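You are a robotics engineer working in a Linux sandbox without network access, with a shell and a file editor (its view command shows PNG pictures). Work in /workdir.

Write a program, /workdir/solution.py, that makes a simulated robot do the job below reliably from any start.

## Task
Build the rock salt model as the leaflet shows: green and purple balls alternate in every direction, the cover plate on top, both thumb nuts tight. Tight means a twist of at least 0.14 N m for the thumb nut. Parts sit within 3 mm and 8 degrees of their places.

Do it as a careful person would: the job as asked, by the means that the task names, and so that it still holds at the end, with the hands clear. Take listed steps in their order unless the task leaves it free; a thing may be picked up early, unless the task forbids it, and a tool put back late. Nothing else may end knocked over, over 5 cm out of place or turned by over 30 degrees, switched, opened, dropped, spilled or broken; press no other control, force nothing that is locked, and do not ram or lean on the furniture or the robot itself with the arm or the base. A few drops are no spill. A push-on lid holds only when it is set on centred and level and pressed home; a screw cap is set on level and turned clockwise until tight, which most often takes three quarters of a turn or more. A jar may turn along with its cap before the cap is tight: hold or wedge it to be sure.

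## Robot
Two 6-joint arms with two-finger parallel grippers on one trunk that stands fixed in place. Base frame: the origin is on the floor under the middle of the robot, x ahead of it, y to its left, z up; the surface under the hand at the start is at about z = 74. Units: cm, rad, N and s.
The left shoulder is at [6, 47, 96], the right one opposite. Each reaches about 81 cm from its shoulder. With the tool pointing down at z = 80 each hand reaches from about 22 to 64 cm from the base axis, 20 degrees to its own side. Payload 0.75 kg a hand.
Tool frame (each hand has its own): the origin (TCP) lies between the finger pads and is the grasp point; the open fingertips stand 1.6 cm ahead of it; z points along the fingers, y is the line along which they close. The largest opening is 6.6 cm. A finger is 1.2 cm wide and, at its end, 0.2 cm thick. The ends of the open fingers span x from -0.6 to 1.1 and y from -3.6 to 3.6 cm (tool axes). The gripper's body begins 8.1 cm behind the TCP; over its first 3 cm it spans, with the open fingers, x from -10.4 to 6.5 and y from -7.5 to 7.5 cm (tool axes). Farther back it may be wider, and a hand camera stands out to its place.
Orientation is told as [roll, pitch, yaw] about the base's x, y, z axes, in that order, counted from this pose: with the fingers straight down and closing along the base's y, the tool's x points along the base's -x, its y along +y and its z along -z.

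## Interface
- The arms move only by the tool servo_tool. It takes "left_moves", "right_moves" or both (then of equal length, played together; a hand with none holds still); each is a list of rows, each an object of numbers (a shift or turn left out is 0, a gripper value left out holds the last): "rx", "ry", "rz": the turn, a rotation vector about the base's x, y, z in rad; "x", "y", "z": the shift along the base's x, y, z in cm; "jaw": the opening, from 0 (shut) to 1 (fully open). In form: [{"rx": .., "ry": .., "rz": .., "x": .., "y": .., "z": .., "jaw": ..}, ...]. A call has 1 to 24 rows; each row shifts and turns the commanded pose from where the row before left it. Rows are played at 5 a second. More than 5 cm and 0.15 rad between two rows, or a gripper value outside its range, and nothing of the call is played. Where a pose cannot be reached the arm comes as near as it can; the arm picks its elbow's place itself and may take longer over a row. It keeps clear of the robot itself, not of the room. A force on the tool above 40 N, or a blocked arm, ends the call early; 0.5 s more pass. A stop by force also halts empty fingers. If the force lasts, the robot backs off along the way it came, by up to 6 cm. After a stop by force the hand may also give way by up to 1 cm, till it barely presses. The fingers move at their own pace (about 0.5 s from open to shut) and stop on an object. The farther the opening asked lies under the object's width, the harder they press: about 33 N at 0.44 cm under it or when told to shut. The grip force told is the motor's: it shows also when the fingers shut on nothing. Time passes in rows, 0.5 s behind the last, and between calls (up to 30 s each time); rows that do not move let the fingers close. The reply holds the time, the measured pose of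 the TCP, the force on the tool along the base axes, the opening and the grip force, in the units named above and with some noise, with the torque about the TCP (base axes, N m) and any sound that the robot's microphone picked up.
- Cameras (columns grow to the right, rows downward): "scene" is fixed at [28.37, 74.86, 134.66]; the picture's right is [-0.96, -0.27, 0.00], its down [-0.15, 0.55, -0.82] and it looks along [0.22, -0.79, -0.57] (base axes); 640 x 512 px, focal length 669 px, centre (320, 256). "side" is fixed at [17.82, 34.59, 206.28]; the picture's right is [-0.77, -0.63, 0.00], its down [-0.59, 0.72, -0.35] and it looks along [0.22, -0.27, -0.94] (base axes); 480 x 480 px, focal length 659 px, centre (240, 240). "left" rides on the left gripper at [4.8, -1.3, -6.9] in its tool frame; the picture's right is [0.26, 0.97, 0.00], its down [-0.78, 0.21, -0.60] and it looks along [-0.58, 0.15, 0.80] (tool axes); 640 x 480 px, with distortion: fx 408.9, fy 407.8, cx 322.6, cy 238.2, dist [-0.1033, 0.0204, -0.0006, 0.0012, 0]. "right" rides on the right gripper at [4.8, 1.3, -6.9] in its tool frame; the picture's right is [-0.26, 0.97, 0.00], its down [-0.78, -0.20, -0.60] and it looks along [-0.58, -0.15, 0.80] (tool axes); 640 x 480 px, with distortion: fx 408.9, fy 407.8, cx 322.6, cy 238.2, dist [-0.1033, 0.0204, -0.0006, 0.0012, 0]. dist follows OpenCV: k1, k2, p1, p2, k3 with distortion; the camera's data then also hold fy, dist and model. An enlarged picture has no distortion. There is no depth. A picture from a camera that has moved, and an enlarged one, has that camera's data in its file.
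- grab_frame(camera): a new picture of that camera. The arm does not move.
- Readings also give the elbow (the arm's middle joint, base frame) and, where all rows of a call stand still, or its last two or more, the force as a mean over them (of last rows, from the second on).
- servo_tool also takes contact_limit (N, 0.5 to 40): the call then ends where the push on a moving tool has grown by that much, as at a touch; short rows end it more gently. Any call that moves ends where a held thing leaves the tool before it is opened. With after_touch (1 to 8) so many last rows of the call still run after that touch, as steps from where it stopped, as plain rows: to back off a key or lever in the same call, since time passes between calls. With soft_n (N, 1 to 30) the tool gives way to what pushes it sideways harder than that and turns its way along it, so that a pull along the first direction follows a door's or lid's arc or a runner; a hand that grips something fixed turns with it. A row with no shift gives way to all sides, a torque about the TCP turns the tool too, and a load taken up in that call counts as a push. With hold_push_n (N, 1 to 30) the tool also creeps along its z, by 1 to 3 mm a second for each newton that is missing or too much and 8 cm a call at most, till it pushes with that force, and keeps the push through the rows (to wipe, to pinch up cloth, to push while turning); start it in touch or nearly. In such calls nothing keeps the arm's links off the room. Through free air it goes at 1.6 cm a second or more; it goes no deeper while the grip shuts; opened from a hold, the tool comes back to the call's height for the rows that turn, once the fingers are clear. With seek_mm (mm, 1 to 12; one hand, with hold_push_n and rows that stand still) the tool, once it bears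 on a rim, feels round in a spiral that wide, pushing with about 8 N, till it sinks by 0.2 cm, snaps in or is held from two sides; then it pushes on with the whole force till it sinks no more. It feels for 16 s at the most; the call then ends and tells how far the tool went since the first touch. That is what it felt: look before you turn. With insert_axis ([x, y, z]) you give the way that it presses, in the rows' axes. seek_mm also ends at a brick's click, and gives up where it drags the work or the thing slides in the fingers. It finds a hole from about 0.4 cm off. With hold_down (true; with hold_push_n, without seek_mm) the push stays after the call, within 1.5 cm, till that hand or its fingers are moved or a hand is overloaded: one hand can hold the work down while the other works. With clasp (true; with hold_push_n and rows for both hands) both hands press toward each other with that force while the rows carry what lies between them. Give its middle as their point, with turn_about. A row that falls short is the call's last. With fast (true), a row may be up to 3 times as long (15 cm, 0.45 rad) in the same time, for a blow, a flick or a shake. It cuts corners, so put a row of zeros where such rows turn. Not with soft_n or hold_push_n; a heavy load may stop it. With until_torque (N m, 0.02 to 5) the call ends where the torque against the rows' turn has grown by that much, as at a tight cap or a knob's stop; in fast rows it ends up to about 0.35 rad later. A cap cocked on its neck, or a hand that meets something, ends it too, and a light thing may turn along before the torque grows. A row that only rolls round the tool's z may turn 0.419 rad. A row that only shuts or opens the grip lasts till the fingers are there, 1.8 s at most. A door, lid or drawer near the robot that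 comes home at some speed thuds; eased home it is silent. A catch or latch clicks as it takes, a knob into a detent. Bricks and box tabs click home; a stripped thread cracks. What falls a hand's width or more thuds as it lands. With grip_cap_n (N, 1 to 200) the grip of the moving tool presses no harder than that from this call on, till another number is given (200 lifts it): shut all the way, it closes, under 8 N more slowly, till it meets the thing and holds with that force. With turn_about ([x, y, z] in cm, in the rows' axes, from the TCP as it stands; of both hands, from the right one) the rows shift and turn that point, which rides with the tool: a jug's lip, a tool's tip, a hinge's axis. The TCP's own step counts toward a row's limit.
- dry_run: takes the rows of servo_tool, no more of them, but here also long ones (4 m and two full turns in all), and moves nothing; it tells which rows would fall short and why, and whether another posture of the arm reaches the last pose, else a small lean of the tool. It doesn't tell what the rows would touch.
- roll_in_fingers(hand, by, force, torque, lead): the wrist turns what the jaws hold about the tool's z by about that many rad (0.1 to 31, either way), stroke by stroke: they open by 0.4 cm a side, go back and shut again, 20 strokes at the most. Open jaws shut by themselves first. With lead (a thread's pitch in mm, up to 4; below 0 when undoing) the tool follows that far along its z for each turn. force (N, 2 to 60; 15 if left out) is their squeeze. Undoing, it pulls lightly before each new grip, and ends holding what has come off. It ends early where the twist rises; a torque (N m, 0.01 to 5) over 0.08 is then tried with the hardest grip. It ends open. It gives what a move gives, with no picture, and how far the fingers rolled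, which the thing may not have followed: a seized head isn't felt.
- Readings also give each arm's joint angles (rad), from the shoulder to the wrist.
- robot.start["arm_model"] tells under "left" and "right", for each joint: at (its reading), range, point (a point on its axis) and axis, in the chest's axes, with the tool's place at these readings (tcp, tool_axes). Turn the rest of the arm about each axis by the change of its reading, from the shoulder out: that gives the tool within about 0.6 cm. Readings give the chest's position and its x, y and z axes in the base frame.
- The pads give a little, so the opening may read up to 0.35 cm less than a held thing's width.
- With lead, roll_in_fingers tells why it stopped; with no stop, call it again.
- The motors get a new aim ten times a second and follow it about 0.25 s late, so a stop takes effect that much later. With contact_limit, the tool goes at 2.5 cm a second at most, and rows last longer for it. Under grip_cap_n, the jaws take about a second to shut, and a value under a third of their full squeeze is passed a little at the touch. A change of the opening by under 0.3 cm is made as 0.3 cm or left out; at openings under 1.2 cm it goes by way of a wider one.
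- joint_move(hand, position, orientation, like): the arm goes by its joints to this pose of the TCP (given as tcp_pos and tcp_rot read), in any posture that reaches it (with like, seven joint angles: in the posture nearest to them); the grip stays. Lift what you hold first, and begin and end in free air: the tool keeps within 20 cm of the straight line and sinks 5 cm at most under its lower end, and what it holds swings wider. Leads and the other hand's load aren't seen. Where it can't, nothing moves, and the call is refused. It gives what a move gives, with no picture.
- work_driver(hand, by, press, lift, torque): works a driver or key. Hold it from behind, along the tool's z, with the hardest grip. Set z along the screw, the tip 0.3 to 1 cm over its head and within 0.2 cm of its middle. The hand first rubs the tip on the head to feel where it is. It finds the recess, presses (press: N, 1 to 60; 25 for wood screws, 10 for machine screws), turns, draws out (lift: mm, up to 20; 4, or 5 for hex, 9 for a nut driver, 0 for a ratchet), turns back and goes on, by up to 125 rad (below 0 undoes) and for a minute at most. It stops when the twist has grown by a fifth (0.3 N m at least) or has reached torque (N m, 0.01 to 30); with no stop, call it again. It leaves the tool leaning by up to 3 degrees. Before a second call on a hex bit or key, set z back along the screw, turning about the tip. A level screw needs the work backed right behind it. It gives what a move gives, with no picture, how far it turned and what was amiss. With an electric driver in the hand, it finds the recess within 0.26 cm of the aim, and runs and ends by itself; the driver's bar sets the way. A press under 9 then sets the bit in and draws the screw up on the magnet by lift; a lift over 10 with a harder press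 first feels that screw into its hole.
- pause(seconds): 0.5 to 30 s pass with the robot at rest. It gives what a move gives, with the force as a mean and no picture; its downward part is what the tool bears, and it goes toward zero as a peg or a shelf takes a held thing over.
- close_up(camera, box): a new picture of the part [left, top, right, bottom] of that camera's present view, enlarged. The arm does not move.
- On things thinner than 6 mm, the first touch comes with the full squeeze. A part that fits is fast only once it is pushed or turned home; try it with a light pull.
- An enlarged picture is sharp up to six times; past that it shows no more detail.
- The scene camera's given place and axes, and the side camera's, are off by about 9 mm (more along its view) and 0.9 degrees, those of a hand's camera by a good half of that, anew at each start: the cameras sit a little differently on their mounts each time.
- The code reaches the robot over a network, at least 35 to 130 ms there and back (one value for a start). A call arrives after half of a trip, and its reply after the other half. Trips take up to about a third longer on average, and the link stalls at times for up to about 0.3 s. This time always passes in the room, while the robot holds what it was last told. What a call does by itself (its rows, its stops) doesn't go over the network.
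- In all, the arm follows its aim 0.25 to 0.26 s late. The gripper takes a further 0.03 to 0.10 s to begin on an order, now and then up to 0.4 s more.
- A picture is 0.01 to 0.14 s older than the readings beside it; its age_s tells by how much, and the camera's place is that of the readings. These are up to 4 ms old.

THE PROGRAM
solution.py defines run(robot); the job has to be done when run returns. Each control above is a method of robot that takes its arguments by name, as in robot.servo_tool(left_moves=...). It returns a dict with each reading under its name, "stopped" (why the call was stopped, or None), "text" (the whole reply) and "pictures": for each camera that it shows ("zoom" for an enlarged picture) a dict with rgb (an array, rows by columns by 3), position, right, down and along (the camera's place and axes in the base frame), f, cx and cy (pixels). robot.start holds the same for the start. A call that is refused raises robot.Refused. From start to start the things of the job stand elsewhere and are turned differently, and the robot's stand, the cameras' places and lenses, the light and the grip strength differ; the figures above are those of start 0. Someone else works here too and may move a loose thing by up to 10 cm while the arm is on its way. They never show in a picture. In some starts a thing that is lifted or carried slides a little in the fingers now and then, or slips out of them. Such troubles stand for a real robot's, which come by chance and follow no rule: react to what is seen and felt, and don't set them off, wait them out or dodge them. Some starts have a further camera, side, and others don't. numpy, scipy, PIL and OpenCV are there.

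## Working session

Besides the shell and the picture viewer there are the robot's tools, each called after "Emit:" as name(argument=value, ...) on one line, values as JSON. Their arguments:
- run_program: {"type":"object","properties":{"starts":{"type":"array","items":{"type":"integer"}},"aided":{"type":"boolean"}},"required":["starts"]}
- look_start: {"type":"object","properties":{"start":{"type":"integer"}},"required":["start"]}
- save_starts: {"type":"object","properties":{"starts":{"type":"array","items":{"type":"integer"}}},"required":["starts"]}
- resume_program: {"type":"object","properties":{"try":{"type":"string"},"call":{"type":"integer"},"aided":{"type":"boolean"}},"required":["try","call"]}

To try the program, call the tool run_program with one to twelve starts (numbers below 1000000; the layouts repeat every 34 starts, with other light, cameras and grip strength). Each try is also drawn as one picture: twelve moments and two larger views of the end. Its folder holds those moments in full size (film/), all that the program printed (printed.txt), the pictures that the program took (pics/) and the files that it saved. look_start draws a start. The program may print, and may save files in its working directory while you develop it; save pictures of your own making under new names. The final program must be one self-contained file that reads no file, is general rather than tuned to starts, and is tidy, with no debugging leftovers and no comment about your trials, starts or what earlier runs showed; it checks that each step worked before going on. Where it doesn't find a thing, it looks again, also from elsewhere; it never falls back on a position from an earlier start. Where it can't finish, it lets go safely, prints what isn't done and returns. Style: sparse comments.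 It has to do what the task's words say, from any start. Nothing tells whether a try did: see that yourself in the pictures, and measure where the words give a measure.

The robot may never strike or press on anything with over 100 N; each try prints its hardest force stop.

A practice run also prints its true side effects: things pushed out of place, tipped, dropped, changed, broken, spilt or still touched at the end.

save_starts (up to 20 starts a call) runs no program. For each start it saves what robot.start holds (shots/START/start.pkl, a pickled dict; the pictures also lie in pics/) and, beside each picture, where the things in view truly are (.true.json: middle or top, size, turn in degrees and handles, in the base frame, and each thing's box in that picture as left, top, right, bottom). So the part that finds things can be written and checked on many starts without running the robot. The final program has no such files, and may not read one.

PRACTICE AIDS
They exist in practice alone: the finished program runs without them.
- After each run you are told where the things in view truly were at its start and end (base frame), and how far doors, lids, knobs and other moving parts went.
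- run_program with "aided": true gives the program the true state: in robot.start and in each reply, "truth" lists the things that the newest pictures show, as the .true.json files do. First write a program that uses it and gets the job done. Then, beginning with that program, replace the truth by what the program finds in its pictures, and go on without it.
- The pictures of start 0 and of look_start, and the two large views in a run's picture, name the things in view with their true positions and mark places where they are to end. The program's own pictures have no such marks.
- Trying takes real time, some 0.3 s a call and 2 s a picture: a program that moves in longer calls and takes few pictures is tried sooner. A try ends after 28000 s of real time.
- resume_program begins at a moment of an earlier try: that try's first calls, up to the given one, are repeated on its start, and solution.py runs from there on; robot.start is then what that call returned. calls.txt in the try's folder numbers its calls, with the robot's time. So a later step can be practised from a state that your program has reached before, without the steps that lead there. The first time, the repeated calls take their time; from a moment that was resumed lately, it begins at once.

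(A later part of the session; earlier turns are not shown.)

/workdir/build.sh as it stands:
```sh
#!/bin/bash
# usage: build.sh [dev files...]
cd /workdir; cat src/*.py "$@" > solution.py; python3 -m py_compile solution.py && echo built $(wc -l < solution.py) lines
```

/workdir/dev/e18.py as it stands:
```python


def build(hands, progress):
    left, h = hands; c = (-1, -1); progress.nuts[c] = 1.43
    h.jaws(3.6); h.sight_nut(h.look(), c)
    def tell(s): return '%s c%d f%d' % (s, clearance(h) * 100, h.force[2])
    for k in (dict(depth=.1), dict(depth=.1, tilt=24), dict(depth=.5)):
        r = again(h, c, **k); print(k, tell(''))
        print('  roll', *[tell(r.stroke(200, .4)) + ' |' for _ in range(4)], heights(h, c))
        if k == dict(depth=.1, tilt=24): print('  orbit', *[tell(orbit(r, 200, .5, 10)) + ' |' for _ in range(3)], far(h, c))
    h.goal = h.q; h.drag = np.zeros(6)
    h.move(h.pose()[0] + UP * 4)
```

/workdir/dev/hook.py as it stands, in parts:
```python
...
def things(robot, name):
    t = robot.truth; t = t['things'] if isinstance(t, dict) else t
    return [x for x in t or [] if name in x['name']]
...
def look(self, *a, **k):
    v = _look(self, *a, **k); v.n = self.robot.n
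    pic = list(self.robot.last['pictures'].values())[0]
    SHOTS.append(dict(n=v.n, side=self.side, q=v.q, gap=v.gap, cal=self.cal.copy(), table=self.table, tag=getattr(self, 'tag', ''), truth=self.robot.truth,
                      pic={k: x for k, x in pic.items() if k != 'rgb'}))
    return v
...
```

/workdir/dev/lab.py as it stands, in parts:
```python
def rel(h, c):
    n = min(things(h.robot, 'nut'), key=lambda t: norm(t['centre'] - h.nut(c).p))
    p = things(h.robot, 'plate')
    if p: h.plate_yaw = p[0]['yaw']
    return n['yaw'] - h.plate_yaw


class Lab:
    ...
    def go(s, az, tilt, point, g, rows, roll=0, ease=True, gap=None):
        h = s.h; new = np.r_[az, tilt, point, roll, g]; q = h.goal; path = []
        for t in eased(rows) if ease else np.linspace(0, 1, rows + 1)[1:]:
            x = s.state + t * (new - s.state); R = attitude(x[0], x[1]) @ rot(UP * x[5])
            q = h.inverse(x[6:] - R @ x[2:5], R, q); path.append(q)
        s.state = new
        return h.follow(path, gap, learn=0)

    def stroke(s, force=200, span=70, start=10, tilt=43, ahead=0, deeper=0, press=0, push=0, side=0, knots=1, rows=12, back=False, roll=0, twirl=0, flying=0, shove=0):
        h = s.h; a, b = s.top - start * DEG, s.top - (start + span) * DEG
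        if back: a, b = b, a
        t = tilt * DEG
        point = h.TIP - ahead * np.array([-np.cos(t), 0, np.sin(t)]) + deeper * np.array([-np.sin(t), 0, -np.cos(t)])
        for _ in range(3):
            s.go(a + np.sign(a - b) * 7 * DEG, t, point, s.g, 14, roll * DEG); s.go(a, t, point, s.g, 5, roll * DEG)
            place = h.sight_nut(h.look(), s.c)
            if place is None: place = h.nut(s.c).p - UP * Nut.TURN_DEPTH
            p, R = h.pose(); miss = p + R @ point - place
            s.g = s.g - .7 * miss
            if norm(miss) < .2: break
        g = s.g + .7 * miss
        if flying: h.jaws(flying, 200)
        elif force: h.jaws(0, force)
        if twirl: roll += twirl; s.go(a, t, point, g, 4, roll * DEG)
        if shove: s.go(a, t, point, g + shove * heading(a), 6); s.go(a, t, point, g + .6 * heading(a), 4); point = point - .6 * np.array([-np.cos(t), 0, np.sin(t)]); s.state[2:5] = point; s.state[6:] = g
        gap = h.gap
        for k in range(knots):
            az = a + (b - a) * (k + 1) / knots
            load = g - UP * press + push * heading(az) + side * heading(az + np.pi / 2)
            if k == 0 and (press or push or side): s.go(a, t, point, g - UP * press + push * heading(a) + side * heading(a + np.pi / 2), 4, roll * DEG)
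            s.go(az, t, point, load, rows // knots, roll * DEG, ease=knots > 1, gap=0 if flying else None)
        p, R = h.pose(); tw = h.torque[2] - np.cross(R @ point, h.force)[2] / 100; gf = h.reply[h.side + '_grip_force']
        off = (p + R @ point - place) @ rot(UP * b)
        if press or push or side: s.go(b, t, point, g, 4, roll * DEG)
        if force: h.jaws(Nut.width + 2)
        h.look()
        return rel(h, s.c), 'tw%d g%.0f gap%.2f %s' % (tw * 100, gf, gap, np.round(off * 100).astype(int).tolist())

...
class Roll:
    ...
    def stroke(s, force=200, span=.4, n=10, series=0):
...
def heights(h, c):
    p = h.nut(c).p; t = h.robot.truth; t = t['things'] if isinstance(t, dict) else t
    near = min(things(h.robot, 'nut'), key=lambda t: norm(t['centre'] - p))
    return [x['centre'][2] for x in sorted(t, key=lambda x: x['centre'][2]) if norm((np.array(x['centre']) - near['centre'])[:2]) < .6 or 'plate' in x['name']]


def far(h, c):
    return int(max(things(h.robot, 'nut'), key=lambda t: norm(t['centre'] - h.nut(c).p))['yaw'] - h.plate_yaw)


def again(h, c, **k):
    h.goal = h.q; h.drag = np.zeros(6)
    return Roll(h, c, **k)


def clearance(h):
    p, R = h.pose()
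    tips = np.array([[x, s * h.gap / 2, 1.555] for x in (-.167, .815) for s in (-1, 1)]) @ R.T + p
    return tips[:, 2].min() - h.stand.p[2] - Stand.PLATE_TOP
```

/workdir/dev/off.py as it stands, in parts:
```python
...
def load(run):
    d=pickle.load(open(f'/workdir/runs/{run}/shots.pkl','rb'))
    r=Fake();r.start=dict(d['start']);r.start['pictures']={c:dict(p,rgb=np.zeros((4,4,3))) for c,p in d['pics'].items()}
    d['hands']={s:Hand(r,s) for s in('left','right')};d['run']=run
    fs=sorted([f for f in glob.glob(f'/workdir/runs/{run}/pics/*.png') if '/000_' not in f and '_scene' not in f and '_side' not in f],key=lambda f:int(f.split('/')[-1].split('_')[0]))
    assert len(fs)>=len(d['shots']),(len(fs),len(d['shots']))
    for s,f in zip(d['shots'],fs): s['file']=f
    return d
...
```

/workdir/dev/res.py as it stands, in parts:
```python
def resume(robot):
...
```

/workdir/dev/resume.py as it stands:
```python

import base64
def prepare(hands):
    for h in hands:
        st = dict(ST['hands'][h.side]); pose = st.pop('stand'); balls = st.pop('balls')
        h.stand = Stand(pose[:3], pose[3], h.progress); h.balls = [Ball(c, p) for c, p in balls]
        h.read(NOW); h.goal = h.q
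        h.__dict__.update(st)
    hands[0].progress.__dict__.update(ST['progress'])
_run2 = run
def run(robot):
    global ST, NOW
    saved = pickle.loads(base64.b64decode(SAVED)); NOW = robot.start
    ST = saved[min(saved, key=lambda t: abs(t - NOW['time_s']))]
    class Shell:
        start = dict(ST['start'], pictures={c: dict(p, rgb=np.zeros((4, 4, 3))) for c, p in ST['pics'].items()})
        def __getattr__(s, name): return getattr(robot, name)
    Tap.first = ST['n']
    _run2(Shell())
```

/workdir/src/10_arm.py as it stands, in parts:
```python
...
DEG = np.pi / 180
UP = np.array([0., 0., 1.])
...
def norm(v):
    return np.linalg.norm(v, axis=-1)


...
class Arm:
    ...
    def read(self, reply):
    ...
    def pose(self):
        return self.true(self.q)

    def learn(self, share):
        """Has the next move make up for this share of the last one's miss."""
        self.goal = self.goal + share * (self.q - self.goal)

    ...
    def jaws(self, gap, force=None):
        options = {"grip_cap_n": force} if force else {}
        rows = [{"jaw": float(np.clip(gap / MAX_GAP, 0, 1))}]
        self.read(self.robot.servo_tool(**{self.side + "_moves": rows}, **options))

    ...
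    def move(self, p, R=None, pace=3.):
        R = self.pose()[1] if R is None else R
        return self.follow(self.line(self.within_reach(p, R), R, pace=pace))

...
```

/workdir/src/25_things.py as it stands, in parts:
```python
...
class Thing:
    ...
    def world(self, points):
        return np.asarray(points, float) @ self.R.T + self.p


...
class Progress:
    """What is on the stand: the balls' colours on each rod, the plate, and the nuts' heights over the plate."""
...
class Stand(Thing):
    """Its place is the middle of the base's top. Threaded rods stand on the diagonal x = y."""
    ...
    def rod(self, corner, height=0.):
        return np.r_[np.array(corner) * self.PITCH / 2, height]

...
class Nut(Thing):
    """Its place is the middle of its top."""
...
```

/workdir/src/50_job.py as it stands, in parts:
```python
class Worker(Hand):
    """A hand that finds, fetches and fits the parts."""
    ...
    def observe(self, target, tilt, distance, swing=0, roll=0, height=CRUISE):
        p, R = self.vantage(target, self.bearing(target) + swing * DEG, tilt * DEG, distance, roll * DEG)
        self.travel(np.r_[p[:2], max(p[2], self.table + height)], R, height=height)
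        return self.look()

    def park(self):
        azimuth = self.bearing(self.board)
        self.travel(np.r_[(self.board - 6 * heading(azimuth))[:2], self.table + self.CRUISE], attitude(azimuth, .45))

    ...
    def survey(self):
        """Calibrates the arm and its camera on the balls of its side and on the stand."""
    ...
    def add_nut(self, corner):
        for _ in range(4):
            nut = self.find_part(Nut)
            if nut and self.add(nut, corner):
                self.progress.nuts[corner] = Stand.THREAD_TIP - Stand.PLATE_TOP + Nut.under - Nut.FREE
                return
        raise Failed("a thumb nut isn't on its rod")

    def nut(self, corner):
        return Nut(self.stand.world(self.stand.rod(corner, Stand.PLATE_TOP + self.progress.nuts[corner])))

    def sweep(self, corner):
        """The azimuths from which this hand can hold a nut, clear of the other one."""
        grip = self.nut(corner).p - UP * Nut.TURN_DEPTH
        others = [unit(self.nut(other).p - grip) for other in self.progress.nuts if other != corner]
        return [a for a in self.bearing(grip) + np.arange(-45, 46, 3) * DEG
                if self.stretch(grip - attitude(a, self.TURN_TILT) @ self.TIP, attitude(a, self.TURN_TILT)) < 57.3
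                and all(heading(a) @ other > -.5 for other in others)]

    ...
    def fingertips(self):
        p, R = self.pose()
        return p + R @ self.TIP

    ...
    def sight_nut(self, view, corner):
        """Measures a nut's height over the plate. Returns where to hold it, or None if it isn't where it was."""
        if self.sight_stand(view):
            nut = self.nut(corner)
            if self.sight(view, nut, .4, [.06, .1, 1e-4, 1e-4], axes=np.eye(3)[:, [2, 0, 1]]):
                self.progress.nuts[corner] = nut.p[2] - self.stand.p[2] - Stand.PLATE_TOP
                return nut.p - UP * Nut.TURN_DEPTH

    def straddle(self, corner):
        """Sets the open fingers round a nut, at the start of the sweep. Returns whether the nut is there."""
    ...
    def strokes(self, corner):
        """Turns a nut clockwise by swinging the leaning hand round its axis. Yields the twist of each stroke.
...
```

Emit:
resume_program(try="026_start127", call=1092, aided=true)

```text
start 127: the program crashed; ended at 1877 s after 50 calls; force stops 0; side effects: none; picture: runs/042_start127/film.png
truly, at the start (base frame, cm): sodium ball middle [48.9, -18.2, 76.3], turned -87.0 degrees; sodium ball middle [43.1, -24.5, 76.3], turned -87.0 degrees; chloride ball middle [49.3, -24.2, 77.2], turned -87.0 degrees; chloride ball middle [48.6, -12.2, 77.2], turned -87.0 degrees; sodium ball middle [42.4, -12.5, 76.3], turned -87.0 degrees; sodium ball middle [42.1, 14.8, 76.3], turned -125.0 degrees; chloride ball middle [42.7, -18.5, 77.2], turned -87.0 degrees; chloride ball middle [45.6, 19.7, 77.2], turned -125.0 degrees; sodium ball middle [37.0, 18.3, 76.3], turned -125.0 degrees; sodium ball middle [40.5, 23.3, 76.3], turned -125.0 degrees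; chloride ball middle [49.0, 24.6, 77.2], turned -125.0 degrees; chloride ball middle [43.9, 28.2, 77.2], turned -125.0 degrees; cover plate middle [60.6, -20.1, 76.0], turned -77.0 degrees; thumb nut middle [59.2, -13.9, 75.5], turned 103.0 degrees; thumb nut middle [62.1, -26.4, 75.5], turned 103.0 degrees; peg board middle [45.8, -18.4, 75.1], turned -87.0 degrees
truly, at the end (base frame, cm): sodium ball middle [53.6, 0.0, 83.9], turned -36.0 degrees; sodium ball middle [53.6, 0.0, 77.8], turned -35.0 degrees; chloride ball middle [53.6, 0.0, 80.8], turned -36.0 degrees; chloride ball middle [50.3, -0.2, 83.9], turned -36.0 degrees; sodium ball middle [50.3, -0.2, 80.9], turned -36.0 degrees; sodium ball middle [50.0, 3.0, 83.9], turned -162.0 degrees; chloride ball middle [50.3, -0.3, 77.8], turned -34.0 degrees; chloride ball middle [50.0, 3.0, 80.8], turned -164.0 degrees; sodium ball middle [50.0, 3.1, 77.8], turned -168.0 degrees; chloride ball middle [53.4, 3.4, 83.9], turned -165.0 degrees; chloride ball middle [53.3, 3.3, 77.8], turned -173.0 degrees; cover plate middle [51.8, 1.6, 86.3], turned 4.0 degrees; thumb nut middle [50.3, -0.3, 87.4], turned 114.0 degrees; thumb nut middle [53.3, 3.3, 87.4], turned 155.0 degrees; lattice stand middle [51.8, 1.5, 80.9], turned -85.0 degrees; peg board middle [42.8, 21.9, 75.1], turned -126.0 degrees
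miss [-0.09 -0.07  0.  ] {'depth': 0.1}  c68 f1
Traceback (most recent call last):
  File "solution.py", line 1524, in run
    _run2(Shell())
    ~~~~~^^^^^^^^^
  File "solution.py", line 1501, in run
    try: _run(robot)
         ~~~~^^^^^^^
  File "solution.py", line 1405, in run
    build(hands, progress)
    ~~~~~^^^^^^^^^^^^^^^^^
  File "solution.py", line 1680, in build
    print('  roll', *[tell(r.stroke(200, .4)) + ' |' for _ in range(4)], heights(h, c))
                           ~~~~~~~~^^^^^^^^^
  File "solution.py", line 1621, in stroke
    far = min(things(h.robot, 'nut'), key=lambda t: -t['centre'][0])['yaw'] - h.plate_yaw
                                                                              ^^^^^^^^^^^
AttributeError: 'Worker' object has no attribute 'plate_yaw'
```

```bash
cd /workdir; sed -i 's/h.jaws(3.6); h.sight_nut(h.look(), c)$/h.jaws(3.6); h.sight_nut(h.look(), c); rel(h, c)/' dev/e18.py; ./build.sh dev/hook.py dev/full.py dev/st.py dev/resume.py dev/lab.py dev/e18.py
```

```text
built 1683 lines
```

Emit:
resume_program(try="026_start127", call=1092, aided=true)

```text
start 127: the program ran to its end; ended at 2056 s after 170 calls; force stops 0; side effects: none; picture: runs/043_start127/film.png
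truly, at the start (base frame, cm): sodium ball middle [48.9, -18.2, 76.3], turned -87.0 degrees; sodium ball middle [43.1, -24.5, 76.3], turned -87.0 degrees; chloride ball middle [49.3, -24.2, 77.2], turned -87.0 degrees; chloride ball middle [48.6, -12.2, 77.2], turned -87.0 degrees; sodium ball middle [42.4, -12.5, 76.3], turned -87.0 degrees; sodium ball middle [42.1, 14.8, 76.3], turned -125.0 degrees; chloride ball middle [42.7, -18.5, 77.2], turned -87.0 degrees; chloride ball middle [45.6, 19.7, 77.2], turned -125.0 degrees; sodium ball middle [37.0, 18.3, 76.3], turned -125.0 degrees; sodium ball middle [40.5, 23.3, 76.3], turned -125.0 degrees; chloride ball middle [49.0, 24.6, 77.2], turned -125.0 degrees; chloride ball middle [43.9, 28.2, 77.2], turned -125.0 degrees; cover plate middle [60.6, -20.1, 76.0], turned -77.0 degrees; thumb nut middle [59.2, -13.9, 75.5], turned 103.0 degrees; thumb nut middle [62.1, -26.4, 75.5], turned 103.0 degrees; peg board middle [45.8, -18.4, 75.1], turned -87.0 degrees
truly, at the end (base frame, cm): sodium ball middle [53.3, -0.4, 83.9], turned -38.0 degrees; sodium ball middle [53.2, -0.4, 77.8], turned -37.0 degrees; chloride ball middle [53.3, -0.4, 80.8], turned -39.0 degrees; chloride ball middle [50.0, -0.5, 83.9], turned -38.0 degrees; sodium ball middle [50.0, -0.5, 80.9], turned -38.0 degrees; sodium ball middle [49.8, 2.8, 83.9], turned -164.0 degrees; chloride ball middle [50.0, -0.6, 77.8], turned -36.0 degrees; chloride ball middle [49.8, 2.8, 80.8], turned -166.0 degrees; sodium ball middle [49.8, 2.8, 77.8], turned -171.0 degrees; chloride ball middle [53.2, 3.0, 83.9], turned -167.0 degrees; chloride ball middle [53.1, 2.9, 77.8], turned -175.0 degrees; cover plate middle [51.5, 1.2, 86.3], turned 2.0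 degrees; thumb nut middle [49.9, -0.6, 87.4], turned 56.0 degrees; thumb nut middle [53.1, 2.9, 87.4], turned 152.0 degrees; lattice stand middle [51.5, 1.2, 80.9], turned -87.0 degrees; peg board middle [42.8, 21.9, 75.1], turned -126.0 degrees
miss [-0.02 -0.03 -0.18] {'depth': 0.1}  c49 f1
  roll 108:28(151) c-3 f1 | 100:24 c21 f0 | 99:23(150) c24 f1 | 98:23 c12 f1 | [77.8, 80.9, 83.9, 86.3, 87.4]
miss [-0.09 -0.01 -0.02] {'depth': 0.1, 'tilt': 24}  c60 f1
  roll 98:21(150) c28 f1 | 97:25(151) c23 f1 | 96:24 c27 f0 | 73:26(150) c-11 f0 | [77.8, 80.9, 83.9, 86.3, 87.4]
  orbit 74:23 c-7 f2 | 73:21 c-2 f3 | 73:19 c-5 f4 | 151
miss [0.11 0.17 0.52] {'depth': 0.5}  c78 f2
  roll 73:26(151) c11 f0 | 54:27 c-18 f-1 | 54:25(150) c0 f-1 | 54:23 c10 f0 | [77.8, 80.9, 83.9, 86.3, 87.4]
The rock salt model is built.
```

```bash
cd /workdir; cat dev/e10.py; for d in runs/027* runs/028*; do echo $d; cut -c1-330 $d/printed.txt | head -14; done
```

```text
def _run(robot):
    progress = Progress()
    h = Worker(robot, "right", progress)
    h.survey(); h.park()
    nut = h.find_part(Nut)
    R, _ = h.plan(nut, (1, 1))
    for force in (0, 10, 15, 200, 200, 0):
        goal = lambda height: np.r_[nut.p[:2], nut.p[2] - .5 + height]
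        h.travel(goal(4.5) - R @ h.TIP, R, 3.6, height=8)
        for _ in range(2):
            h.locate(h.look(), nut)
            h.move(goal(2.5) - R @ h.TIP, R, 1.5)
            h.line_up(h.TIP, goal(2.5), R, .15)
        h.sink(2.5, 1.)
        if force: h.jaws(0, force)
        rec = []
        for i in range(14):
            z = nut.p[2] - h.fingertips()[2]
            rec.append('%.2f:%.1f' % (z, h.force[2]))
            if z > 1.2: break
            h.read(robot.servo_tool(right_moves=[dict(z=-.1)] * 3))
            if h.reply['stopped']: break
        print(force, 'grip %.1f gap %.2f' % (h.reply['right_grip_force'], h.gap), ' '.join(rec))
        h.read(robot.servo_tool(right_moves=[dict(z=.1 * i)] * 3))
        h.jaws(3.6)
        h.move(h.pose()[0] + UP * 4)
runs/027_start127
The rock salt model is built.
runs/028_start104
0 grip 0.1 gap 3.60 0.09:5.2 0.42:3.7 0.78:4.6 1.13:4.1 1.32:6.2
10 grip 9.7 gap 2.04 0.52:3.7 0.53:6.6 0.53:8.2 0.53:8.3 0.56:9.7 0.74:11.0 0.79:11.5 0.99:11.9 1.20:11.8
15 grip 15.5 gap 2.01 0.42:3.0 0.43:6.1 0.41:7.8 0.43:9.0 0.43:10.5 0.46:11.4 0.61:11.4 0.67:13.0 0.79:14.1 0.81:15.0 0.89:16.4 1.03:17.2 1.24:16.5
200 grip 30.8 gap 1.95 0.38:2.4 0.39:5.4 0.40:7.7 0.42:9.6 0.40:11.7 0.40:12.2 0.39:13.6 0.44:15.2 0.44:16.5 0.42:17.8 0.43:17.8 0.46:19.9 0.59:21.0 0.67:20.9
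200 grip 31.6 gap 1.95 0.32:3.6 0.31:4.0 0.32:7.0 0.32:8.3 0.35:9.4 0.32:12.0 0.33:13.2 0.34:13.1 0.33:15.5 0.34:16.4 0.35:16.7 0.35:18.8 0.42:20.1 0.51:20.4
0 grip 0.2 gap 3.54 0.38:3.9 0.62:4.3 0.88:4.0 1.32:3.9
runs/028_start127
0 grip 0.0 gap 3.59 0.53:4.9 0.83:4.9 1.15:5.1 1.35:5.2
10 grip 8.4 gap 2.03 0.33:1.4 0.35:5.9 0.33:5.8 0.56:7.7 0.65:9.2 0.86:10.7 1.13:10.9 1.16:13.9 1.13:13.9 1.11:17.6 1.11:17.6 1.09:18.8 1.09:21.2 1.05:20.6
15 grip 13.6 gap 1.99 0.32:3.7 0.31:6.7 0.33:8.2 0.33:10.0 0.44:10.8 0.61:11.7 0.67:12.4 0.75:13.4 0.89:13.6 0.92:14.3 0.92:18.2 0.92:19.5 0.90:20.4 0.91:21.9
200 grip 23.4 gap 1.99 0.36:5.1 0.36:6.9 0.36:8.3 0.37:10.6 0.38:10.5 0.36:12.2 0.39:13.0 0.42:14.5 0.65:14.6 0.82:14.7 0.91:15.9 0.96:19.0 0.98:20.5 0.95:21.9
200 grip 23.2 gap 1.99 0.31:4.0 0.32:5.6 0.34:8.0 0.32:9.1 0.32:11.6 0.33:11.3 0.34:12.9 0.42:15.6 0.69:15.1 0.78:16.5 0.85:16.2 0.94:17.8 0.99:19.9 1.01:19.7
0 grip 1.1 gap 3.63 0.42:4.4 0.77:5.2 1.02:5.2 1.19:6.4 1.10:9.0 1.07:10.3 1.07:10.1 1.06:11.6 1.05:14.7 1.07:14.7 1.04:16.9 1.07:18.9 1.36:16.1
```

```bash
cd /workdir; cat > dev/e19.py <<'E'


def build(hands, progress):
    left, h = hands; c = (-1, -1); progress.nuts[c] = 1.43
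    h.jaws(3.6); h.sight_nut(h.look(), c); rel(h, c)
    lab = Lab(h, c); K = dict(span=40, start=25, rows=8, deeper=-.1); lab.stroke(force=0, **K)
    def s(f, **k): r = lab.stroke(force=f, **dict(K, **k)); return '%d:%d(%s)' % (f, r[0], r[1].split()[0][2:])
    def press(depth):
        h.jaws(2.7); x = lab.state.copy(); a = lab.top - 45 * DEG
        lab.go(a, x[1], x[2:5], x[6:], 6); f0 = h.force[2]
        lab.go(a, x[1], x[2:5], x[6:] - UP * depth, 8); h.look(); out = 'press c%d f%.1f %s' % (clearance(h) * 100, h.force[2] - f0, heights(h, c))
        lab.go(a, x[1], x[2:5], x[6:], 8); h.jaws(4.1); h.look()
        return out + ' %d' % rel(h, c)
    print(*[s(f) for f in (8, 8, 12, 12, 16, 16, 20, 20, 200, 200, 200, 200, 200, 200)], far(h, c))
    print(press(1.0), *[s(f) for f in (10, 200, 200)], far(h, c))
    print(press(1.8), *[s(f) for f in (10, 200, 200)], far(h, c))
    h.move(h.pose()[0] + UP * 4); h.park()
    h = left; c = (1, 1); lab = Lab(h, c); lab.stroke(force=0, **K)
    print('far', rel(h, c), *[s(f) for f in (10, 200, 200)])
    h.move(h.pose()[0] + UP * 4)
E
./build.sh dev/hook.py dev/full.py dev/st.py dev/resume.py dev/lab.py dev/e19.py
```

```text
built 1691 lines
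```

Emit:
resume_program(try="026_start127", call=1092, aided=true)

```text
start 127: the program ran to its end; ended at 2114 s after 212 calls; force stops 0; side effects: none; picture: runs/044_start127/film.png
truly, at the start (base frame, cm): sodium ball middle [48.9, -18.2, 76.3], turned -87.0 degrees; sodium ball middle [43.1, -24.5, 76.3], turned -87.0 degrees; chloride ball middle [49.3, -24.2, 77.2], turned -87.0 degrees; chloride ball middle [48.6, -12.2, 77.2], turned -87.0 degrees; sodium ball middle [42.4, -12.5, 76.3], turned -87.0 degrees; sodium ball middle [42.1, 14.8, 76.3], turned -125.0 degrees; chloride ball middle [42.7, -18.5, 77.2], turned -87.0 degrees; chloride ball middle [45.6, 19.7, 77.2], turned -125.0 degrees; sodium ball middle [37.0, 18.3, 76.3], turned -125.0 degrees; sodium ball middle [40.5, 23.3, 76.3], turned -125.0 degrees; chloride ball middle [49.0, 24.6, 77.2], turned -125.0 degrees; chloride ball middle [43.9, 28.2, 77.2], turned -125.0 degrees; cover plate middle [60.6, -20.1, 76.0], turned -77.0 degrees; thumb nut middle [59.2, -13.9, 75.5], turned 103.0 degrees; thumb nut middle [62.1, -26.4, 75.5], turned 103.0 degrees; peg board middle [45.8, -18.4, 75.1], turned -87.0 degrees
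truly, at the end (base frame, cm): chloride ball middle [53.6, 0.0, 80.8], turned -36.0 degrees; chloride ball middle [50.3, -0.2, 83.9], turned -36.0 degrees; sodium ball middle [50.3, -0.2, 80.9], turned -36.0 degrees; sodium ball middle [50.0, 3.0, 83.9], turned -162.0 degrees; chloride ball middle [50.3, -0.3, 77.8], turned -34.0 degrees; chloride ball middle [50.1, 3.1, 80.8], turned -164.0 degrees; sodium ball middle [50.0, 3.1, 77.8], turned -168.0 degrees; chloride ball middle [53.4, 3.4, 83.9], turned -165.0 degrees; chloride ball middle [53.3, 3.3, 77.8], turned -173.0 degrees; cover plate middle [51.8, 1.6, 86.3], turned 4.0 degrees; thumb nut middle [50.3, -0.3, 87.4], turned 85.0 degrees; thumb nut middle [53.3, 3.3, 87.4], turned 154.0 degrees; lattice stand middle [51.8, 1.5, 80.9], turned -85.0 degrees; peg board middle [45.4, -18.6, 75.1], turned -86.0 degrees; wash bottle middle [47.5, -40.0, 78.2], turned -99.0 degrees; peg board middle [42.8, 21.9, 75.1], turned -126.0 degrees
8:118(12) 8:114(7) 12:105(17) 12:103(16) 16:101(21) 16:99(15) 20:93(10) 20:88(22) 200:84(17) 200:83(20) 200:83(28) 200:82(22) 200:82(20) 200:82(19) 151
press c3 f8.1 [77.8, 80.8, 83.9, 86.3, 87.4] 82 10:82(20) 200:82(18) 200:82(21) 151
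press c1 f12.2 [77.8, 80.8, 83.9, 86.3, 87.4] 82 10:82(16) 200:81(24) 200:81(17) 151
far 151.0 10:151(21) 200:150(24) 200:150(23)
The rock salt model is built.
```

```bash
cd /workdir
cat > dev/e20.py <<'E'


def rel(h, c):
    n = min(things(h.robot, 'nut'), key=lambda t: norm(t['centre'] - h.nut(c).p))
    p = things(h.robot, 'stand')
    if p: h.plate_yaw = p[0]['yaw']
    return n['yaw'] - h.plate_yaw


def _run(robot):
    progress = Progress()
    h = Worker(robot, "right", progress)
    h.survey(); h.park()
    c = min(Stand.THREADED, key=lambda c: norm(h.stand.world(h.stand.rod(c)) - h.shoulder))
    h.add_nut(c); h.seated = lambda c: False
    h.straddle(c); h.look(); last = rel(h, c); total = 0; out = []; stalls = 0
    for _ in range(3):
        for tw in h.strokes(c):
            h.look(); y = rel(h, c); d = (last - y + 30) % 360 - 30; total += d; last = y
            out.append('%d/%.2f' % (total, progress.nuts[c])); stalls += d < 10
            if stalls == 2 or total > 4200: break
        else:
            h.jaws(4.1); h.move(h.pose()[0] + UP * 4); h.straddle(c); continue
        break
    print(*out[:2], *out[-8:], 'y', last)
    keep = progress.nuts[c]; h.jaws(4.1); h.move(h.pose()[0] + UP * 4); h.straddle(c)
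    lab = Lab.__new__(Lab); lab.h, lab.c = h, c; lab.top = max(h.sweep(c)); h.learn(1); lab.g = h.fingertips() - UP * .25
    lab.state = np.r_[lab.top, h.TURN_TILT, h.TIP, 0, lab.g]
    K = dict(span=40, start=25, rows=8, deeper=-.1); lab.stroke(force=0, **K)
    def s(f, **k): r = lab.stroke(force=f, **dict(K, **k)); return '%d:%d(%s)' % (f, r[0], r[1].split()[0][2:])
    print('do', *[s(f) for f in (8, 12, 12, 16, 16, 20, 20, 200, 200, 200)])
    print('undo', *[s(f, back=True) for f in (8, 12, 16, 20, 200, 200)])
    print('do', *[s(f) for f in (200, 200, 200, 200, 200, 200)])
    h.move(h.pose()[0] + UP * 4)
E
./build.sh dev/hook.py dev/full.py dev/lab.py dev/e20.py
```

```text
built 1683 lines
```

Emit:
run_program(starts=[127,104], aided=true)

```text
start 127: the program ran to its end; ended at 828 s after 517 calls; force stops 0; side effects: none; picture: runs/045_start127/film.png
truly, at the start (base frame, cm): sodium ball middle [48.9, -18.2, 76.3], turned -87.0 degrees; sodium ball middle [43.1, -24.5, 76.3], turned -87.0 degrees; chloride ball middle [49.3, -24.2, 77.2], turned -87.0 degrees; chloride ball middle [48.6, -12.2, 77.2], turned -87.0 degrees; sodium ball middle [42.4, -12.5, 76.3], turned -87.0 degrees; sodium ball middle [42.1, 14.8, 76.3], turned -125.0 degrees; chloride ball middle [42.7, -18.5, 77.2], turned -87.0 degrees; chloride ball middle [45.6, 19.7, 77.2], turned -125.0 degrees; sodium ball middle [37.0, 18.3, 76.3], turned -125.0 degrees; sodium ball middle [40.5, 23.3, 76.3], turned -125.0 degrees; chloride ball middle [49.0, 24.6, 77.2], turned -125.0 degrees; chloride ball middle [43.9, 28.2, 77.2], turned -125.0 degrees; cover plate middle [60.6, -20.1, 76.0], turned -77.0 degrees; thumb nut middle [59.2, -13.9,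 75.5], turned 103.0 degrees; thumb nut middle [62.1, -26.4, 75.5], turned 103.0 degrees; peg board middle [45.8, -18.4, 75.1], turned -87.0 degrees
truly, at the end (base frame, cm): sodium ball middle [48.9, -18.2, 76.3], turned -87.0 degrees; sodium ball middle [43.1, -24.5, 76.3], turned -87.0 degrees; chloride ball middle [49.3, -24.2, 77.2], turned -87.0 degrees; chloride ball middle [48.6, -12.2, 77.2], turned -87.0 degrees; sodium ball middle [42.4, -12.5, 76.3], turned -87.0 degrees; sodium ball middle [42.1, 14.8, 76.3], turned -125.0 degrees; chloride ball middle [42.7, -18.5, 77.2], turned -87.0 degrees; chloride ball middle [45.6, 19.7, 77.2], turned -125.0 degrees; sodium ball middle [37.0, 18.3, 76.3], turned -125.0 degrees; sodium ball middle [40.5, 23.3, 76.3], turned -125.0 degrees; chloride ball middle [49.0, 24.6, 77.2], turned -125.0 degrees; chloride ball middle [43.9, 28.2, 77.2], turned -125.0 degrees; cover plate middle [60.6, -20.1, 76.0], turned -77.0 degrees; thumb nut middle [49.8, -0.8, 87.4], turned 128.0 degrees; thumb nut middle [62.1, -26.4, 75.5], turned 103.0 degrees; lattice stand middle [51.5, 0.8, 80.9], turned -91.0 degrees
92/1.97 182/1.94 1710/1.52 1803/1.50 1892/1.50 1982/1.48 2070/1.45 2140/1.43 2143/1.42 2143/1.42 y 236.0
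do 8:236(11) 12:235(14) 12:234(13) 16:229(16) 16:229(16) 20:220(27) 20:220(23) 200:220(20) 200:220(17) 200:220(13)
undo 8:220(-9) 12:220(-12) 16:220(-10) 20:220(-16) 200:258(-9) 200:-62(-11)
do 200:260(12) 200:233(16) 200:223(22) 200:219(16) 200:219(18) 200:219(14)

start 104: the program ran to its end; ended at 872 s after 516 calls; force stops 0; side effects: none; picture: runs/045_start104/film.png
truly, at the start (base frame, cm): sodium ball middle [52.9, -20.7, 76.3], turned -75.0 degrees; sodium ball middle [48.4, -28.1, 76.3], turned -75.0 degrees; chloride ball middle [54.4, -26.5, 77.2], turned -75.0 degrees; chloride ball middle [51.3, -14.9, 77.2], turned -75.0 degrees; sodium ball middle [45.3, -16.6, 76.3], turned -75.0 degrees; sodium ball middle [51.9, 13.9, 76.3], turned -81.0 degrees; chloride ball middle [46.9, -22.3, 77.2], turned -75.0 degrees; chloride ball middle [51.1, 19.9, 77.2], turned -81.0 degrees; sodium ball middle [45.8, 13.0, 76.3], turned -81.0 degrees; sodium ball middle [44.9, 18.9, 76.3], turned -81.0 degrees; chloride ball middle [50.2, 25.8, 77.2], turned -81.0 degrees; chloride ball middle [44.0, 24.9, 77.2], turned -81.0 degrees; cover plate middle [64.8, -23.7, 76.0], turned -87.0 degrees; thumb nut middle [64.4, -17.3, 75.5], turned 93.0 degrees; thumb nut middle [65.2, -30.1, 75.5], turned 93.0 degrees; peg board middle [49.9, -21.5, 75.1], turned -75.0 degrees
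truly, at the end (base frame, cm): sodium ball middle [52.9, -20.7, 76.3], turned -75.0 degrees; sodium ball middle [48.4, -28.1, 76.3], turned -75.0 degrees; chloride ball middle [54.4, -26.5, 77.2], turned -75.0 degrees; chloride ball middle [51.3, -14.9, 77.2], turned -75.0 degrees; sodium ball middle [45.3, -16.6, 76.3], turned -75.0 degrees; sodium ball middle [51.9, 13.9, 76.3], turned -81.0 degrees; chloride ball middle [46.9, -22.3, 77.2], turned -75.0 degrees; chloride ball middle [51.1, 19.9, 77.2], turned -81.0 degrees; sodium ball middle [45.8, 13.0, 76.3], turned -81.0 degrees; sodium ball middle [44.9, 18.9, 76.3], turned -81.0 degrees; chloride ball middle [50.2, 25.8, 77.2], turned -81.0 degrees; chloride ball middle [44.0, 24.9, 77.2], turned -81.0 degrees; cover plate middle [64.8, -23.7, 76.0], turned -87.0 degrees; thumb nut middle [49.8, -0.8, 87.4], turned 74.0 degrees; thumb nut middle [65.2, -30.1, 75.5], turned 93.0 degrees; lattice stand middle [51.5, 0.8, 80.9], turned -91.0 degrees
87/1.97 176/1.96 1795/1.58 1884/1.59 1975/1.59 2065/1.55 2155/1.51 2188/1.49 2188/1.49 2190/1.50 y 180.0
do 8:180(17) 12:175(22) 12:175(16) 16:173(17) 16:173(23) 20:172(16) 20:170(13) 200:165(21) 200:165(25) 200:166(21)
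undo 8:166(-16) 12:166(-21) 16:166(-22) 20:166(-22) 200:205(-5) 200:243(-16)
do 200:203(15) 200:177(26) 200:165(26) 200:165(24) 200:165(26) 200:165(25)
```

```bash
cd /workdir
python3 - <<'E'
import pickle,numpy as np
for run in ('038','039','043'):
    d=pickle.load(open(f'/workdir/runs/{run}_start127/shots.pkl','rb'))
    last=None
    for s in d['shots']:
        t=s['truth']; t=t['things'] if isinstance(t,dict) else t
        nuts=[x for x in t if 'nut' in x['name']]
        if not nuts: continue
        n=min(nuts,key=lambda x:x['centre'][0])
        col=sorted([x for x in t if np.hypot(x['centre'][0]-n['centre'][0],x['centre'][1]-n['centre'][1])<.5 or 'plate' in x['name']],key=lambda x:x['centre'][2])
        row=[(x['centre'][2],*x['foot_top_z'],x['tilt']) for x in col]
        print(run,s['n'],n['yaw'],row) if row!=last else None
        last=row
E
```

```text
038 1094 124.0 [(77.8, 75.8, 79.8, 0), (80.9, 79.7, 82.0, 1), (83.9, 81.9, 85.9, 0), (86.3, 85.9, 86.7, 0), (87.4, 86.7, 88.1, 0)]
038 1341 -139.0 [(77.8, 75.8, 79.8, 0), (80.8, 79.7, 82.0, 1), (83.9, 81.9, 85.9, 1), (86.3, 85.9, 86.7, 1), (87.4, 86.7, 88.1, 0)]
039 1094 124.0 [(77.8, 75.8, 79.8, 0), (80.9, 79.7, 82.0, 1), (83.9, 81.9, 85.9, 0), (86.3, 85.9, 86.7, 0), (87.4, 86.7, 88.1, 0)]
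039 1166 -5.0 [(77.8, 75.8, 79.8, 0), (80.9, 79.7, 82.0, 0), (83.9, 81.9, 85.9, 0), (86.3, 85.9, 86.7, 0), (87.4, 86.7, 88.1, 0)]
039 1229 -110.0 [(77.8, 75.8, 79.8, 0), (80.9, 79.7, 82.0, 1), (83.9, 81.9, 85.9, 0), (86.3, 85.9, 86.7, 0), (87.4, 86.7, 88.1, 0)]
039 1284 -136.0 [(77.8, 75.8, 79.8, 0), (80.8, 79.7, 82.0, 0), (83.9, 81.9, 85.9, 0), (86.3, 85.9, 86.7, 0), (87.4, 86.7, 88.1, 0)]
039 1346 -136.0 [(77.8, 75.8, 79.8, 0), (80.8, 79.7, 82.0, 1), (83.9, 81.9, 85.9, 0), (86.3, 85.9, 86.7, 0), (87.4, 86.7, 88.1, 0)]
039 1408 -135.0 [(77.8, 75.8, 79.8, 0), (80.8, 79.7, 82.0, 0), (83.9, 81.9, 85.9, 0), (86.3, 85.9, 86.7, 0), (87.4, 86.7, 88.1, 0)]
043 1094 124.0 [(77.8, 75.8, 79.8, 0), (80.9, 79.7, 82.0, 1), (83.9, 81.9, 85.9, 0), (86.3, 85.9, 86.7, 0), (87.4, 86.7, 88.1, 0)]
043 1220 75.0 [(77.8, 75.8, 79.8, 0), (80.9, 79.8, 82.0, 0), (83.9, 81.9, 85.9, 0), (86.3, 85.9, 86.7, 0), (87.4, 86.7, 88.1, 0)]
```

```bash
cd /workdir; python3 - <<'E'
import re
s=open('dev/resume.py').read()
s=s.replace("    for h in hands:\n        st =","    for h in hands:\n        if h.side not in ST['hands']: continue\n        st =")
open('dev/resume.py','w').write(s)
s=open('dev/lab.py').read()
s=s.replace("p = things(h.robot, 'plate')\n    if p: h.plate_yaw = p[0]['yaw']","p = things(h.robot, 'plate' if h.progress.covered else 'stand')\n    if p: h.plate_yaw = p[0]['yaw']")
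open('dev/lab.py','w').write(s)
E
grep CHECK runs/045_start127/log.txt; tail -2 runs/045_start127/calls.txt | cut -c1-150; grep sight_stand runs/045_start127/log.txt | tail -1
cat > dev/e21.py <<'E'


def build(hands, progress):
    left, h = hands; c = min(Stand.THREADED, key=lambda c: norm(h.stand.world(h.stand.rod(c)) - h.shoulder)); progress.nuts[c] = 1.43
    h.sight_nut(h.observe(h.nut(c).p - UP, 42, 12, 20, height=16.5), c); print(rel(h, c), progress.nuts)
    def tell(s): return '%s c%d' % (s, clearance(h) * 100)
    for k in (dict(depth=.1), dict(depth=.5), dict(depth=.9), dict(depth=1.4)):
        r = again(h, c, **k); print(k, tell(''))
        print('  roll', *[tell(r.stroke(200, .4).split('(')[0]) + ' |' for _ in range(4)])
    h.goal = h.q; h.drag = np.zeros(6)
    h.move(h.pose()[0] + UP * 4)
E
```

```text
#28 CHECK r add_nut ((-1, -1),)
516 827.2 s grab_frame
517 828.4 s servo_tool
  #55 r sight_stand True q 0.86 [51.94  1.11 75.67 -0.  ]
```

```bash
cd /workdir; python3 dev/mkres.py 045_start127:517:28; ./build.sh dev/hook.py dev/full.py dev/st.py dev/resume.py dev/lab.py dev/e21.py
```

```text
built 1683 lines
```

Emit:
resume_program(try="045_start127", call=517, aided=true)

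```text
start 127: the program ran to its end; ended at 1156 s after 214 calls; force stops 0; side effects: none; picture: runs/046_start127/film.png
truly, at the start (base frame, cm): sodium ball middle [48.9, -18.2, 76.3], turned -87.0 degrees; sodium ball middle [43.1, -24.5, 76.3], turned -87.0 degrees; chloride ball middle [49.3, -24.2, 77.2], turned -87.0 degrees; chloride ball middle [48.6, -12.2, 77.2], turned -87.0 degrees; sodium ball middle [42.4, -12.5, 76.3], turned -87.0 degrees; sodium ball middle [42.1, 14.8, 76.3], turned -125.0 degrees; chloride ball middle [42.7, -18.5, 77.2], turned -87.0 degrees; chloride ball middle [45.6, 19.7, 77.2], turned -125.0 degrees; sodium ball middle [37.0, 18.3, 76.3], turned -125.0 degrees; sodium ball middle [40.5, 23.3, 76.3], turned -125.0 degrees; chloride ball middle [49.0, 24.6, 77.2], turned -125.0 degrees; chloride ball middle [43.9, 28.2, 77.2], turned -125.0 degrees; cover plate middle [60.6, -20.1, 76.0], turned -77.0 degrees; thumb nut middle [59.2, -13.9, 75.5], turned 103.0 degrees; thumb nut middle [62.1, -26.4, 75.5], turned 103.0 degrees; peg board middle [45.8, -18.4, 75.1], turned -87.0 degrees
truly, at the end (base frame, cm): sodium ball middle [48.9, -18.2, 76.3], turned -87.0 degrees; sodium ball middle [43.1, -24.5, 76.3], turned -87.0 degrees; chloride ball middle [49.3, -24.2, 77.2], turned -87.0 degrees; chloride ball middle [48.6, -12.2, 77.2], turned -87.0 degrees; sodium ball middle [42.4, -12.5, 76.3], turned -87.0 degrees; sodium ball middle [42.1, 14.8, 76.3], turned -125.0 degrees; chloride ball middle [42.7, -18.5, 77.2], turned -87.0 degrees; chloride ball middle [45.6, 19.7, 77.2], turned -125.0 degrees; sodium ball middle [37.0, 18.3, 76.3], turned -125.0 degrees; sodium ball middle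 [40.5, 23.3, 76.3], turned -125.0 degrees; chloride ball middle [49.0, 24.6, 77.2], turned -125.0 degrees; chloride ball middle [43.9, 28.2, 77.2], turned -125.0 degrees; cover plate middle [60.6, -20.1, 76.0], turned -77.0 degrees; thumb nut middle [49.1, -0.7, 87.4], turned 123.0 degrees; thumb nut middle [62.1, -26.4, 75.5], turned 103.0 degrees; lattice stand middle [51.0, 0.7, 80.9], turned -96.0 degrees
219.0 {(-1, -1): 1.4649530623122722}
miss [-0.02 -0.07 -0.06] {'depth': 0.1}  c63
  roll 219:16 c9 | 220:17 c-18 | 219:17 c10 | 219:18 c-10 |
miss [-0.01 -0.01 -0.02] {'depth': 0.5}  c30
  roll 220:14 c1 | 219:12 c-2 | 219:32 c-24 | 219:34 c-10 |
miss [-0.09 -0.05  0.07] {'depth': 0.9}  c0
  roll 219:27 c-47 | 220:31 c-57 | 220:21 c-60 | 220:9 c-66 |
miss [-0.08 -0.06  0.06] {'depth': 1.4}  c-52
  roll 220:20 c-125 | 219:7 c-130 | 219:30 c-145 | 219:20 c-146 |
The rock salt model is built.
```

```bash
cd /workdir; cat > dev/flip.py <<'E'
import pickle,sys,numpy as np
for run in sys.argv[1:]:
    d=pickle.load(open(f'/workdir/runs/{run}/shots.pkl','rb'))
    for pick in (min,max):
        last=None;tot=0;ly=None;out=[];pt=0
        for s in d['shots']:
            t=s['truth']; t=t['things'] if isinstance(t,dict) else t
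            nuts=[x for x in t if 'nut' in x['name'] and 87<x['centre'][2]<88.05 and (x['centre'][0]<51.6)==(pick is min) and x['tilt']<2]
            if not nuts: continue
            n=nuts[0]
            if ly is not None: tot+=(ly-n['yaw']+30)%360-30
            ly=n['yaw']; row=(n['centre'][2],*n['foot_top_z'])
            if row!=last: out.append('%d-%d:%s'%(pt,tot,'/'.join('%.1f'%(v-80) for v in row)))
            last=row;pt=tot
        if out: print(run,pick.__name__,*out,'end',tot)
E
python3 dev/flip.py 045_start127 045_start104 026_start127 026_start104 026_start114
```

```text
045_start127 min 0-0:7.9/7.2/8.6 92-182:7.8/7.1/8.5 543-632:7.7/7.0/8.4 992-1082:7.6/6.9/8.3 1442-1532:7.5/6.8/8.2 1892-1982:7.4/6.7/8.1 end 2881.0
045_start104 min 0-0:7.9/7.2/8.6 176-265:7.8/7.1/8.5 624-714:7.7/7.0/8.4 1075-1164:7.6/6.9/8.3 1525-1615:7.5/6.8/8.2 1975-2065:7.4/6.7/8.1 end 2926.0
026_start127 min 0-0:7.9/7.2/8.6 178-269:7.8/7.1/8.5 630-720:7.7/7.0/8.4 1079-1169:7.6/6.9/8.3 1530-1620:7.5/6.8/8.2 1980-2072:7.4/6.7/8.1 end 2226.0
026_start127 max 0-0:7.9/7.2/8.6 163-252:7.8/7.1/8.5 608-699:7.7/7.0/8.4 1059-1147:7.6/6.9/8.3 1489-1580:7.5/6.8/8.2 1946-2036:7.4/6.7/8.1 end 2185.0
026_start104 min 0-0:7.9/7.2/8.6 173-263:7.8/7.1/8.5 621-710:7.7/7.0/8.4 1072-1162:7.6/6.9/8.3 1521-1612:7.5/6.8/8.2 1975-2066:7.4/6.7/8.1 end 2190.0
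026_start104 max 0-0:7.9/7.2/8.6 173-262:7.8/7.1/8.5 617-694:7.7/7.0/8.4 1029-1117:7.6/6.9/8.3 1474-1564:7.5/6.8/8.2 1916-2003:7.4/6.7/8.1 end 2192.0
026_start114 min 0-0:7.9/7.2/8.6 177-266:7.8/7.1/8.5 626-717:7.7/7.0/8.4 1076-1166:7.6/6.9/8.3 1528-1618:7.5/6.8/8.2 1978-2069:7.4/6.7/8.1 end 2187.0
026_start114 max 0-0:7.9/7.2/8.6 90-179:7.8/7.1/8.5 611-695:7.7/7.0/8.4 1036-1125:7.6/6.9/8.3 1482-1559:7.5/6.8/8.2 1911-2002:7.4/6.7/8.1 end 2189.0
```

```bash
cd /workdir
python3 - <<'E'
s=open('dev/lab.py').read()
s=s.replace("flying=0, shove=0):","flying=0, shove=0, land=0):")
s=s.replace("        if flying: h.jaws(flying, 200)\n","        if land:\n            h.jaws(2.5); f0 = h.force[2]; g = g - UP * land; s.go(a, t, point, g, 6); s.note = 'f%.0f c%d' % (h.force[2] - f0, clearance(h) * 100)\n        if flying: h.jaws(flying, 200)\n")
s=s.replace("        if force: h.jaws(Nut.width + 2)\n        h.look()\n","        if land: s.note += ' f%.0f c%d' % (h.force[2] - f0, clearance(h) * 100); h.jaws(2.6); s.go(b, t, point, g + UP * land, 6)\n        if force: h.jaws(Nut.width + 2)\n        h.look()\n")
open('dev/lab.py','w').write(s)
E
grep CHECK runs/026_start104/log.txt | tail -3; grep " r L h 1.4[79]" runs/026_start104/log.txt | cut -c1-40
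cat > dev/e22.py <<'E'


def build(hands, progress):
    left, h = hands; c = (-1, -1); progress.nuts[c] = 1.43
    h.jaws(3.6); h.sight_nut(h.look(), c); print(rel(h, c))
    lab = Lab(h, c); K = dict(span=40, start=25, rows=8, deeper=-.1); lab.stroke(force=0, **K)
    def s(f, **k):
        lab.note = ''; r = lab.stroke(force=f, **dict(K, **k)); return '%d:%d(%s%s)' % (f, r[0], r[1].split()[0][2:], ' ' + lab.note if lab.note else '')
    def undo():
        out = []
        for f in (14, 18, 22, 26, 200, 200):
            y = rel(h, c); out.append(s(f, back=True, span=30))
            if (rel(h, c) - y) % 360 > 12 and (rel(h, c) - y) % 360 < 90: break
        return out
    print('do', *[s(16) for _ in range(4)], 'undo', *undo(), far(h, c))
    print('do', *[s(16) for _ in range(3)], 'land', s(16, land=1., span=25), s(16), 'undo', *undo(), far(h, c))
    for land in (.7, 1., 1.4):
        print('do', *[s(16) for _ in range(2)], 'land', land, s(16, land=land, span=25), s(16), far(h, c))
    print('undo', *undo())
    h.move(h.pose()[0] + UP * 4)
E
```

```text
#417 CHECK l tighten ((1, 1),)
#749 CHECK r add_nut ((-1, -1),)
#781 CHECK r tighten ((-1, -1),)
  #1002 r L h 1.47 m [4,-6,-4] e [[-16,-
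  #1011 r L h 1.49 m [-1,6,10] e [[-10,-
  #1020 r L h 1.47 m [5,-1,3] e [[-17,-5
```

```bash
cd /workdir; cp dev/st.py dev/st_bare.py; python3 dev/mkres.py 026_start127:1092:854 026_start104:1011:781; ./build.sh dev/hook.py dev/full.py dev/st.py dev/resume.py dev/lab.py dev/e22.py
```

```text
built 1695 lines
```

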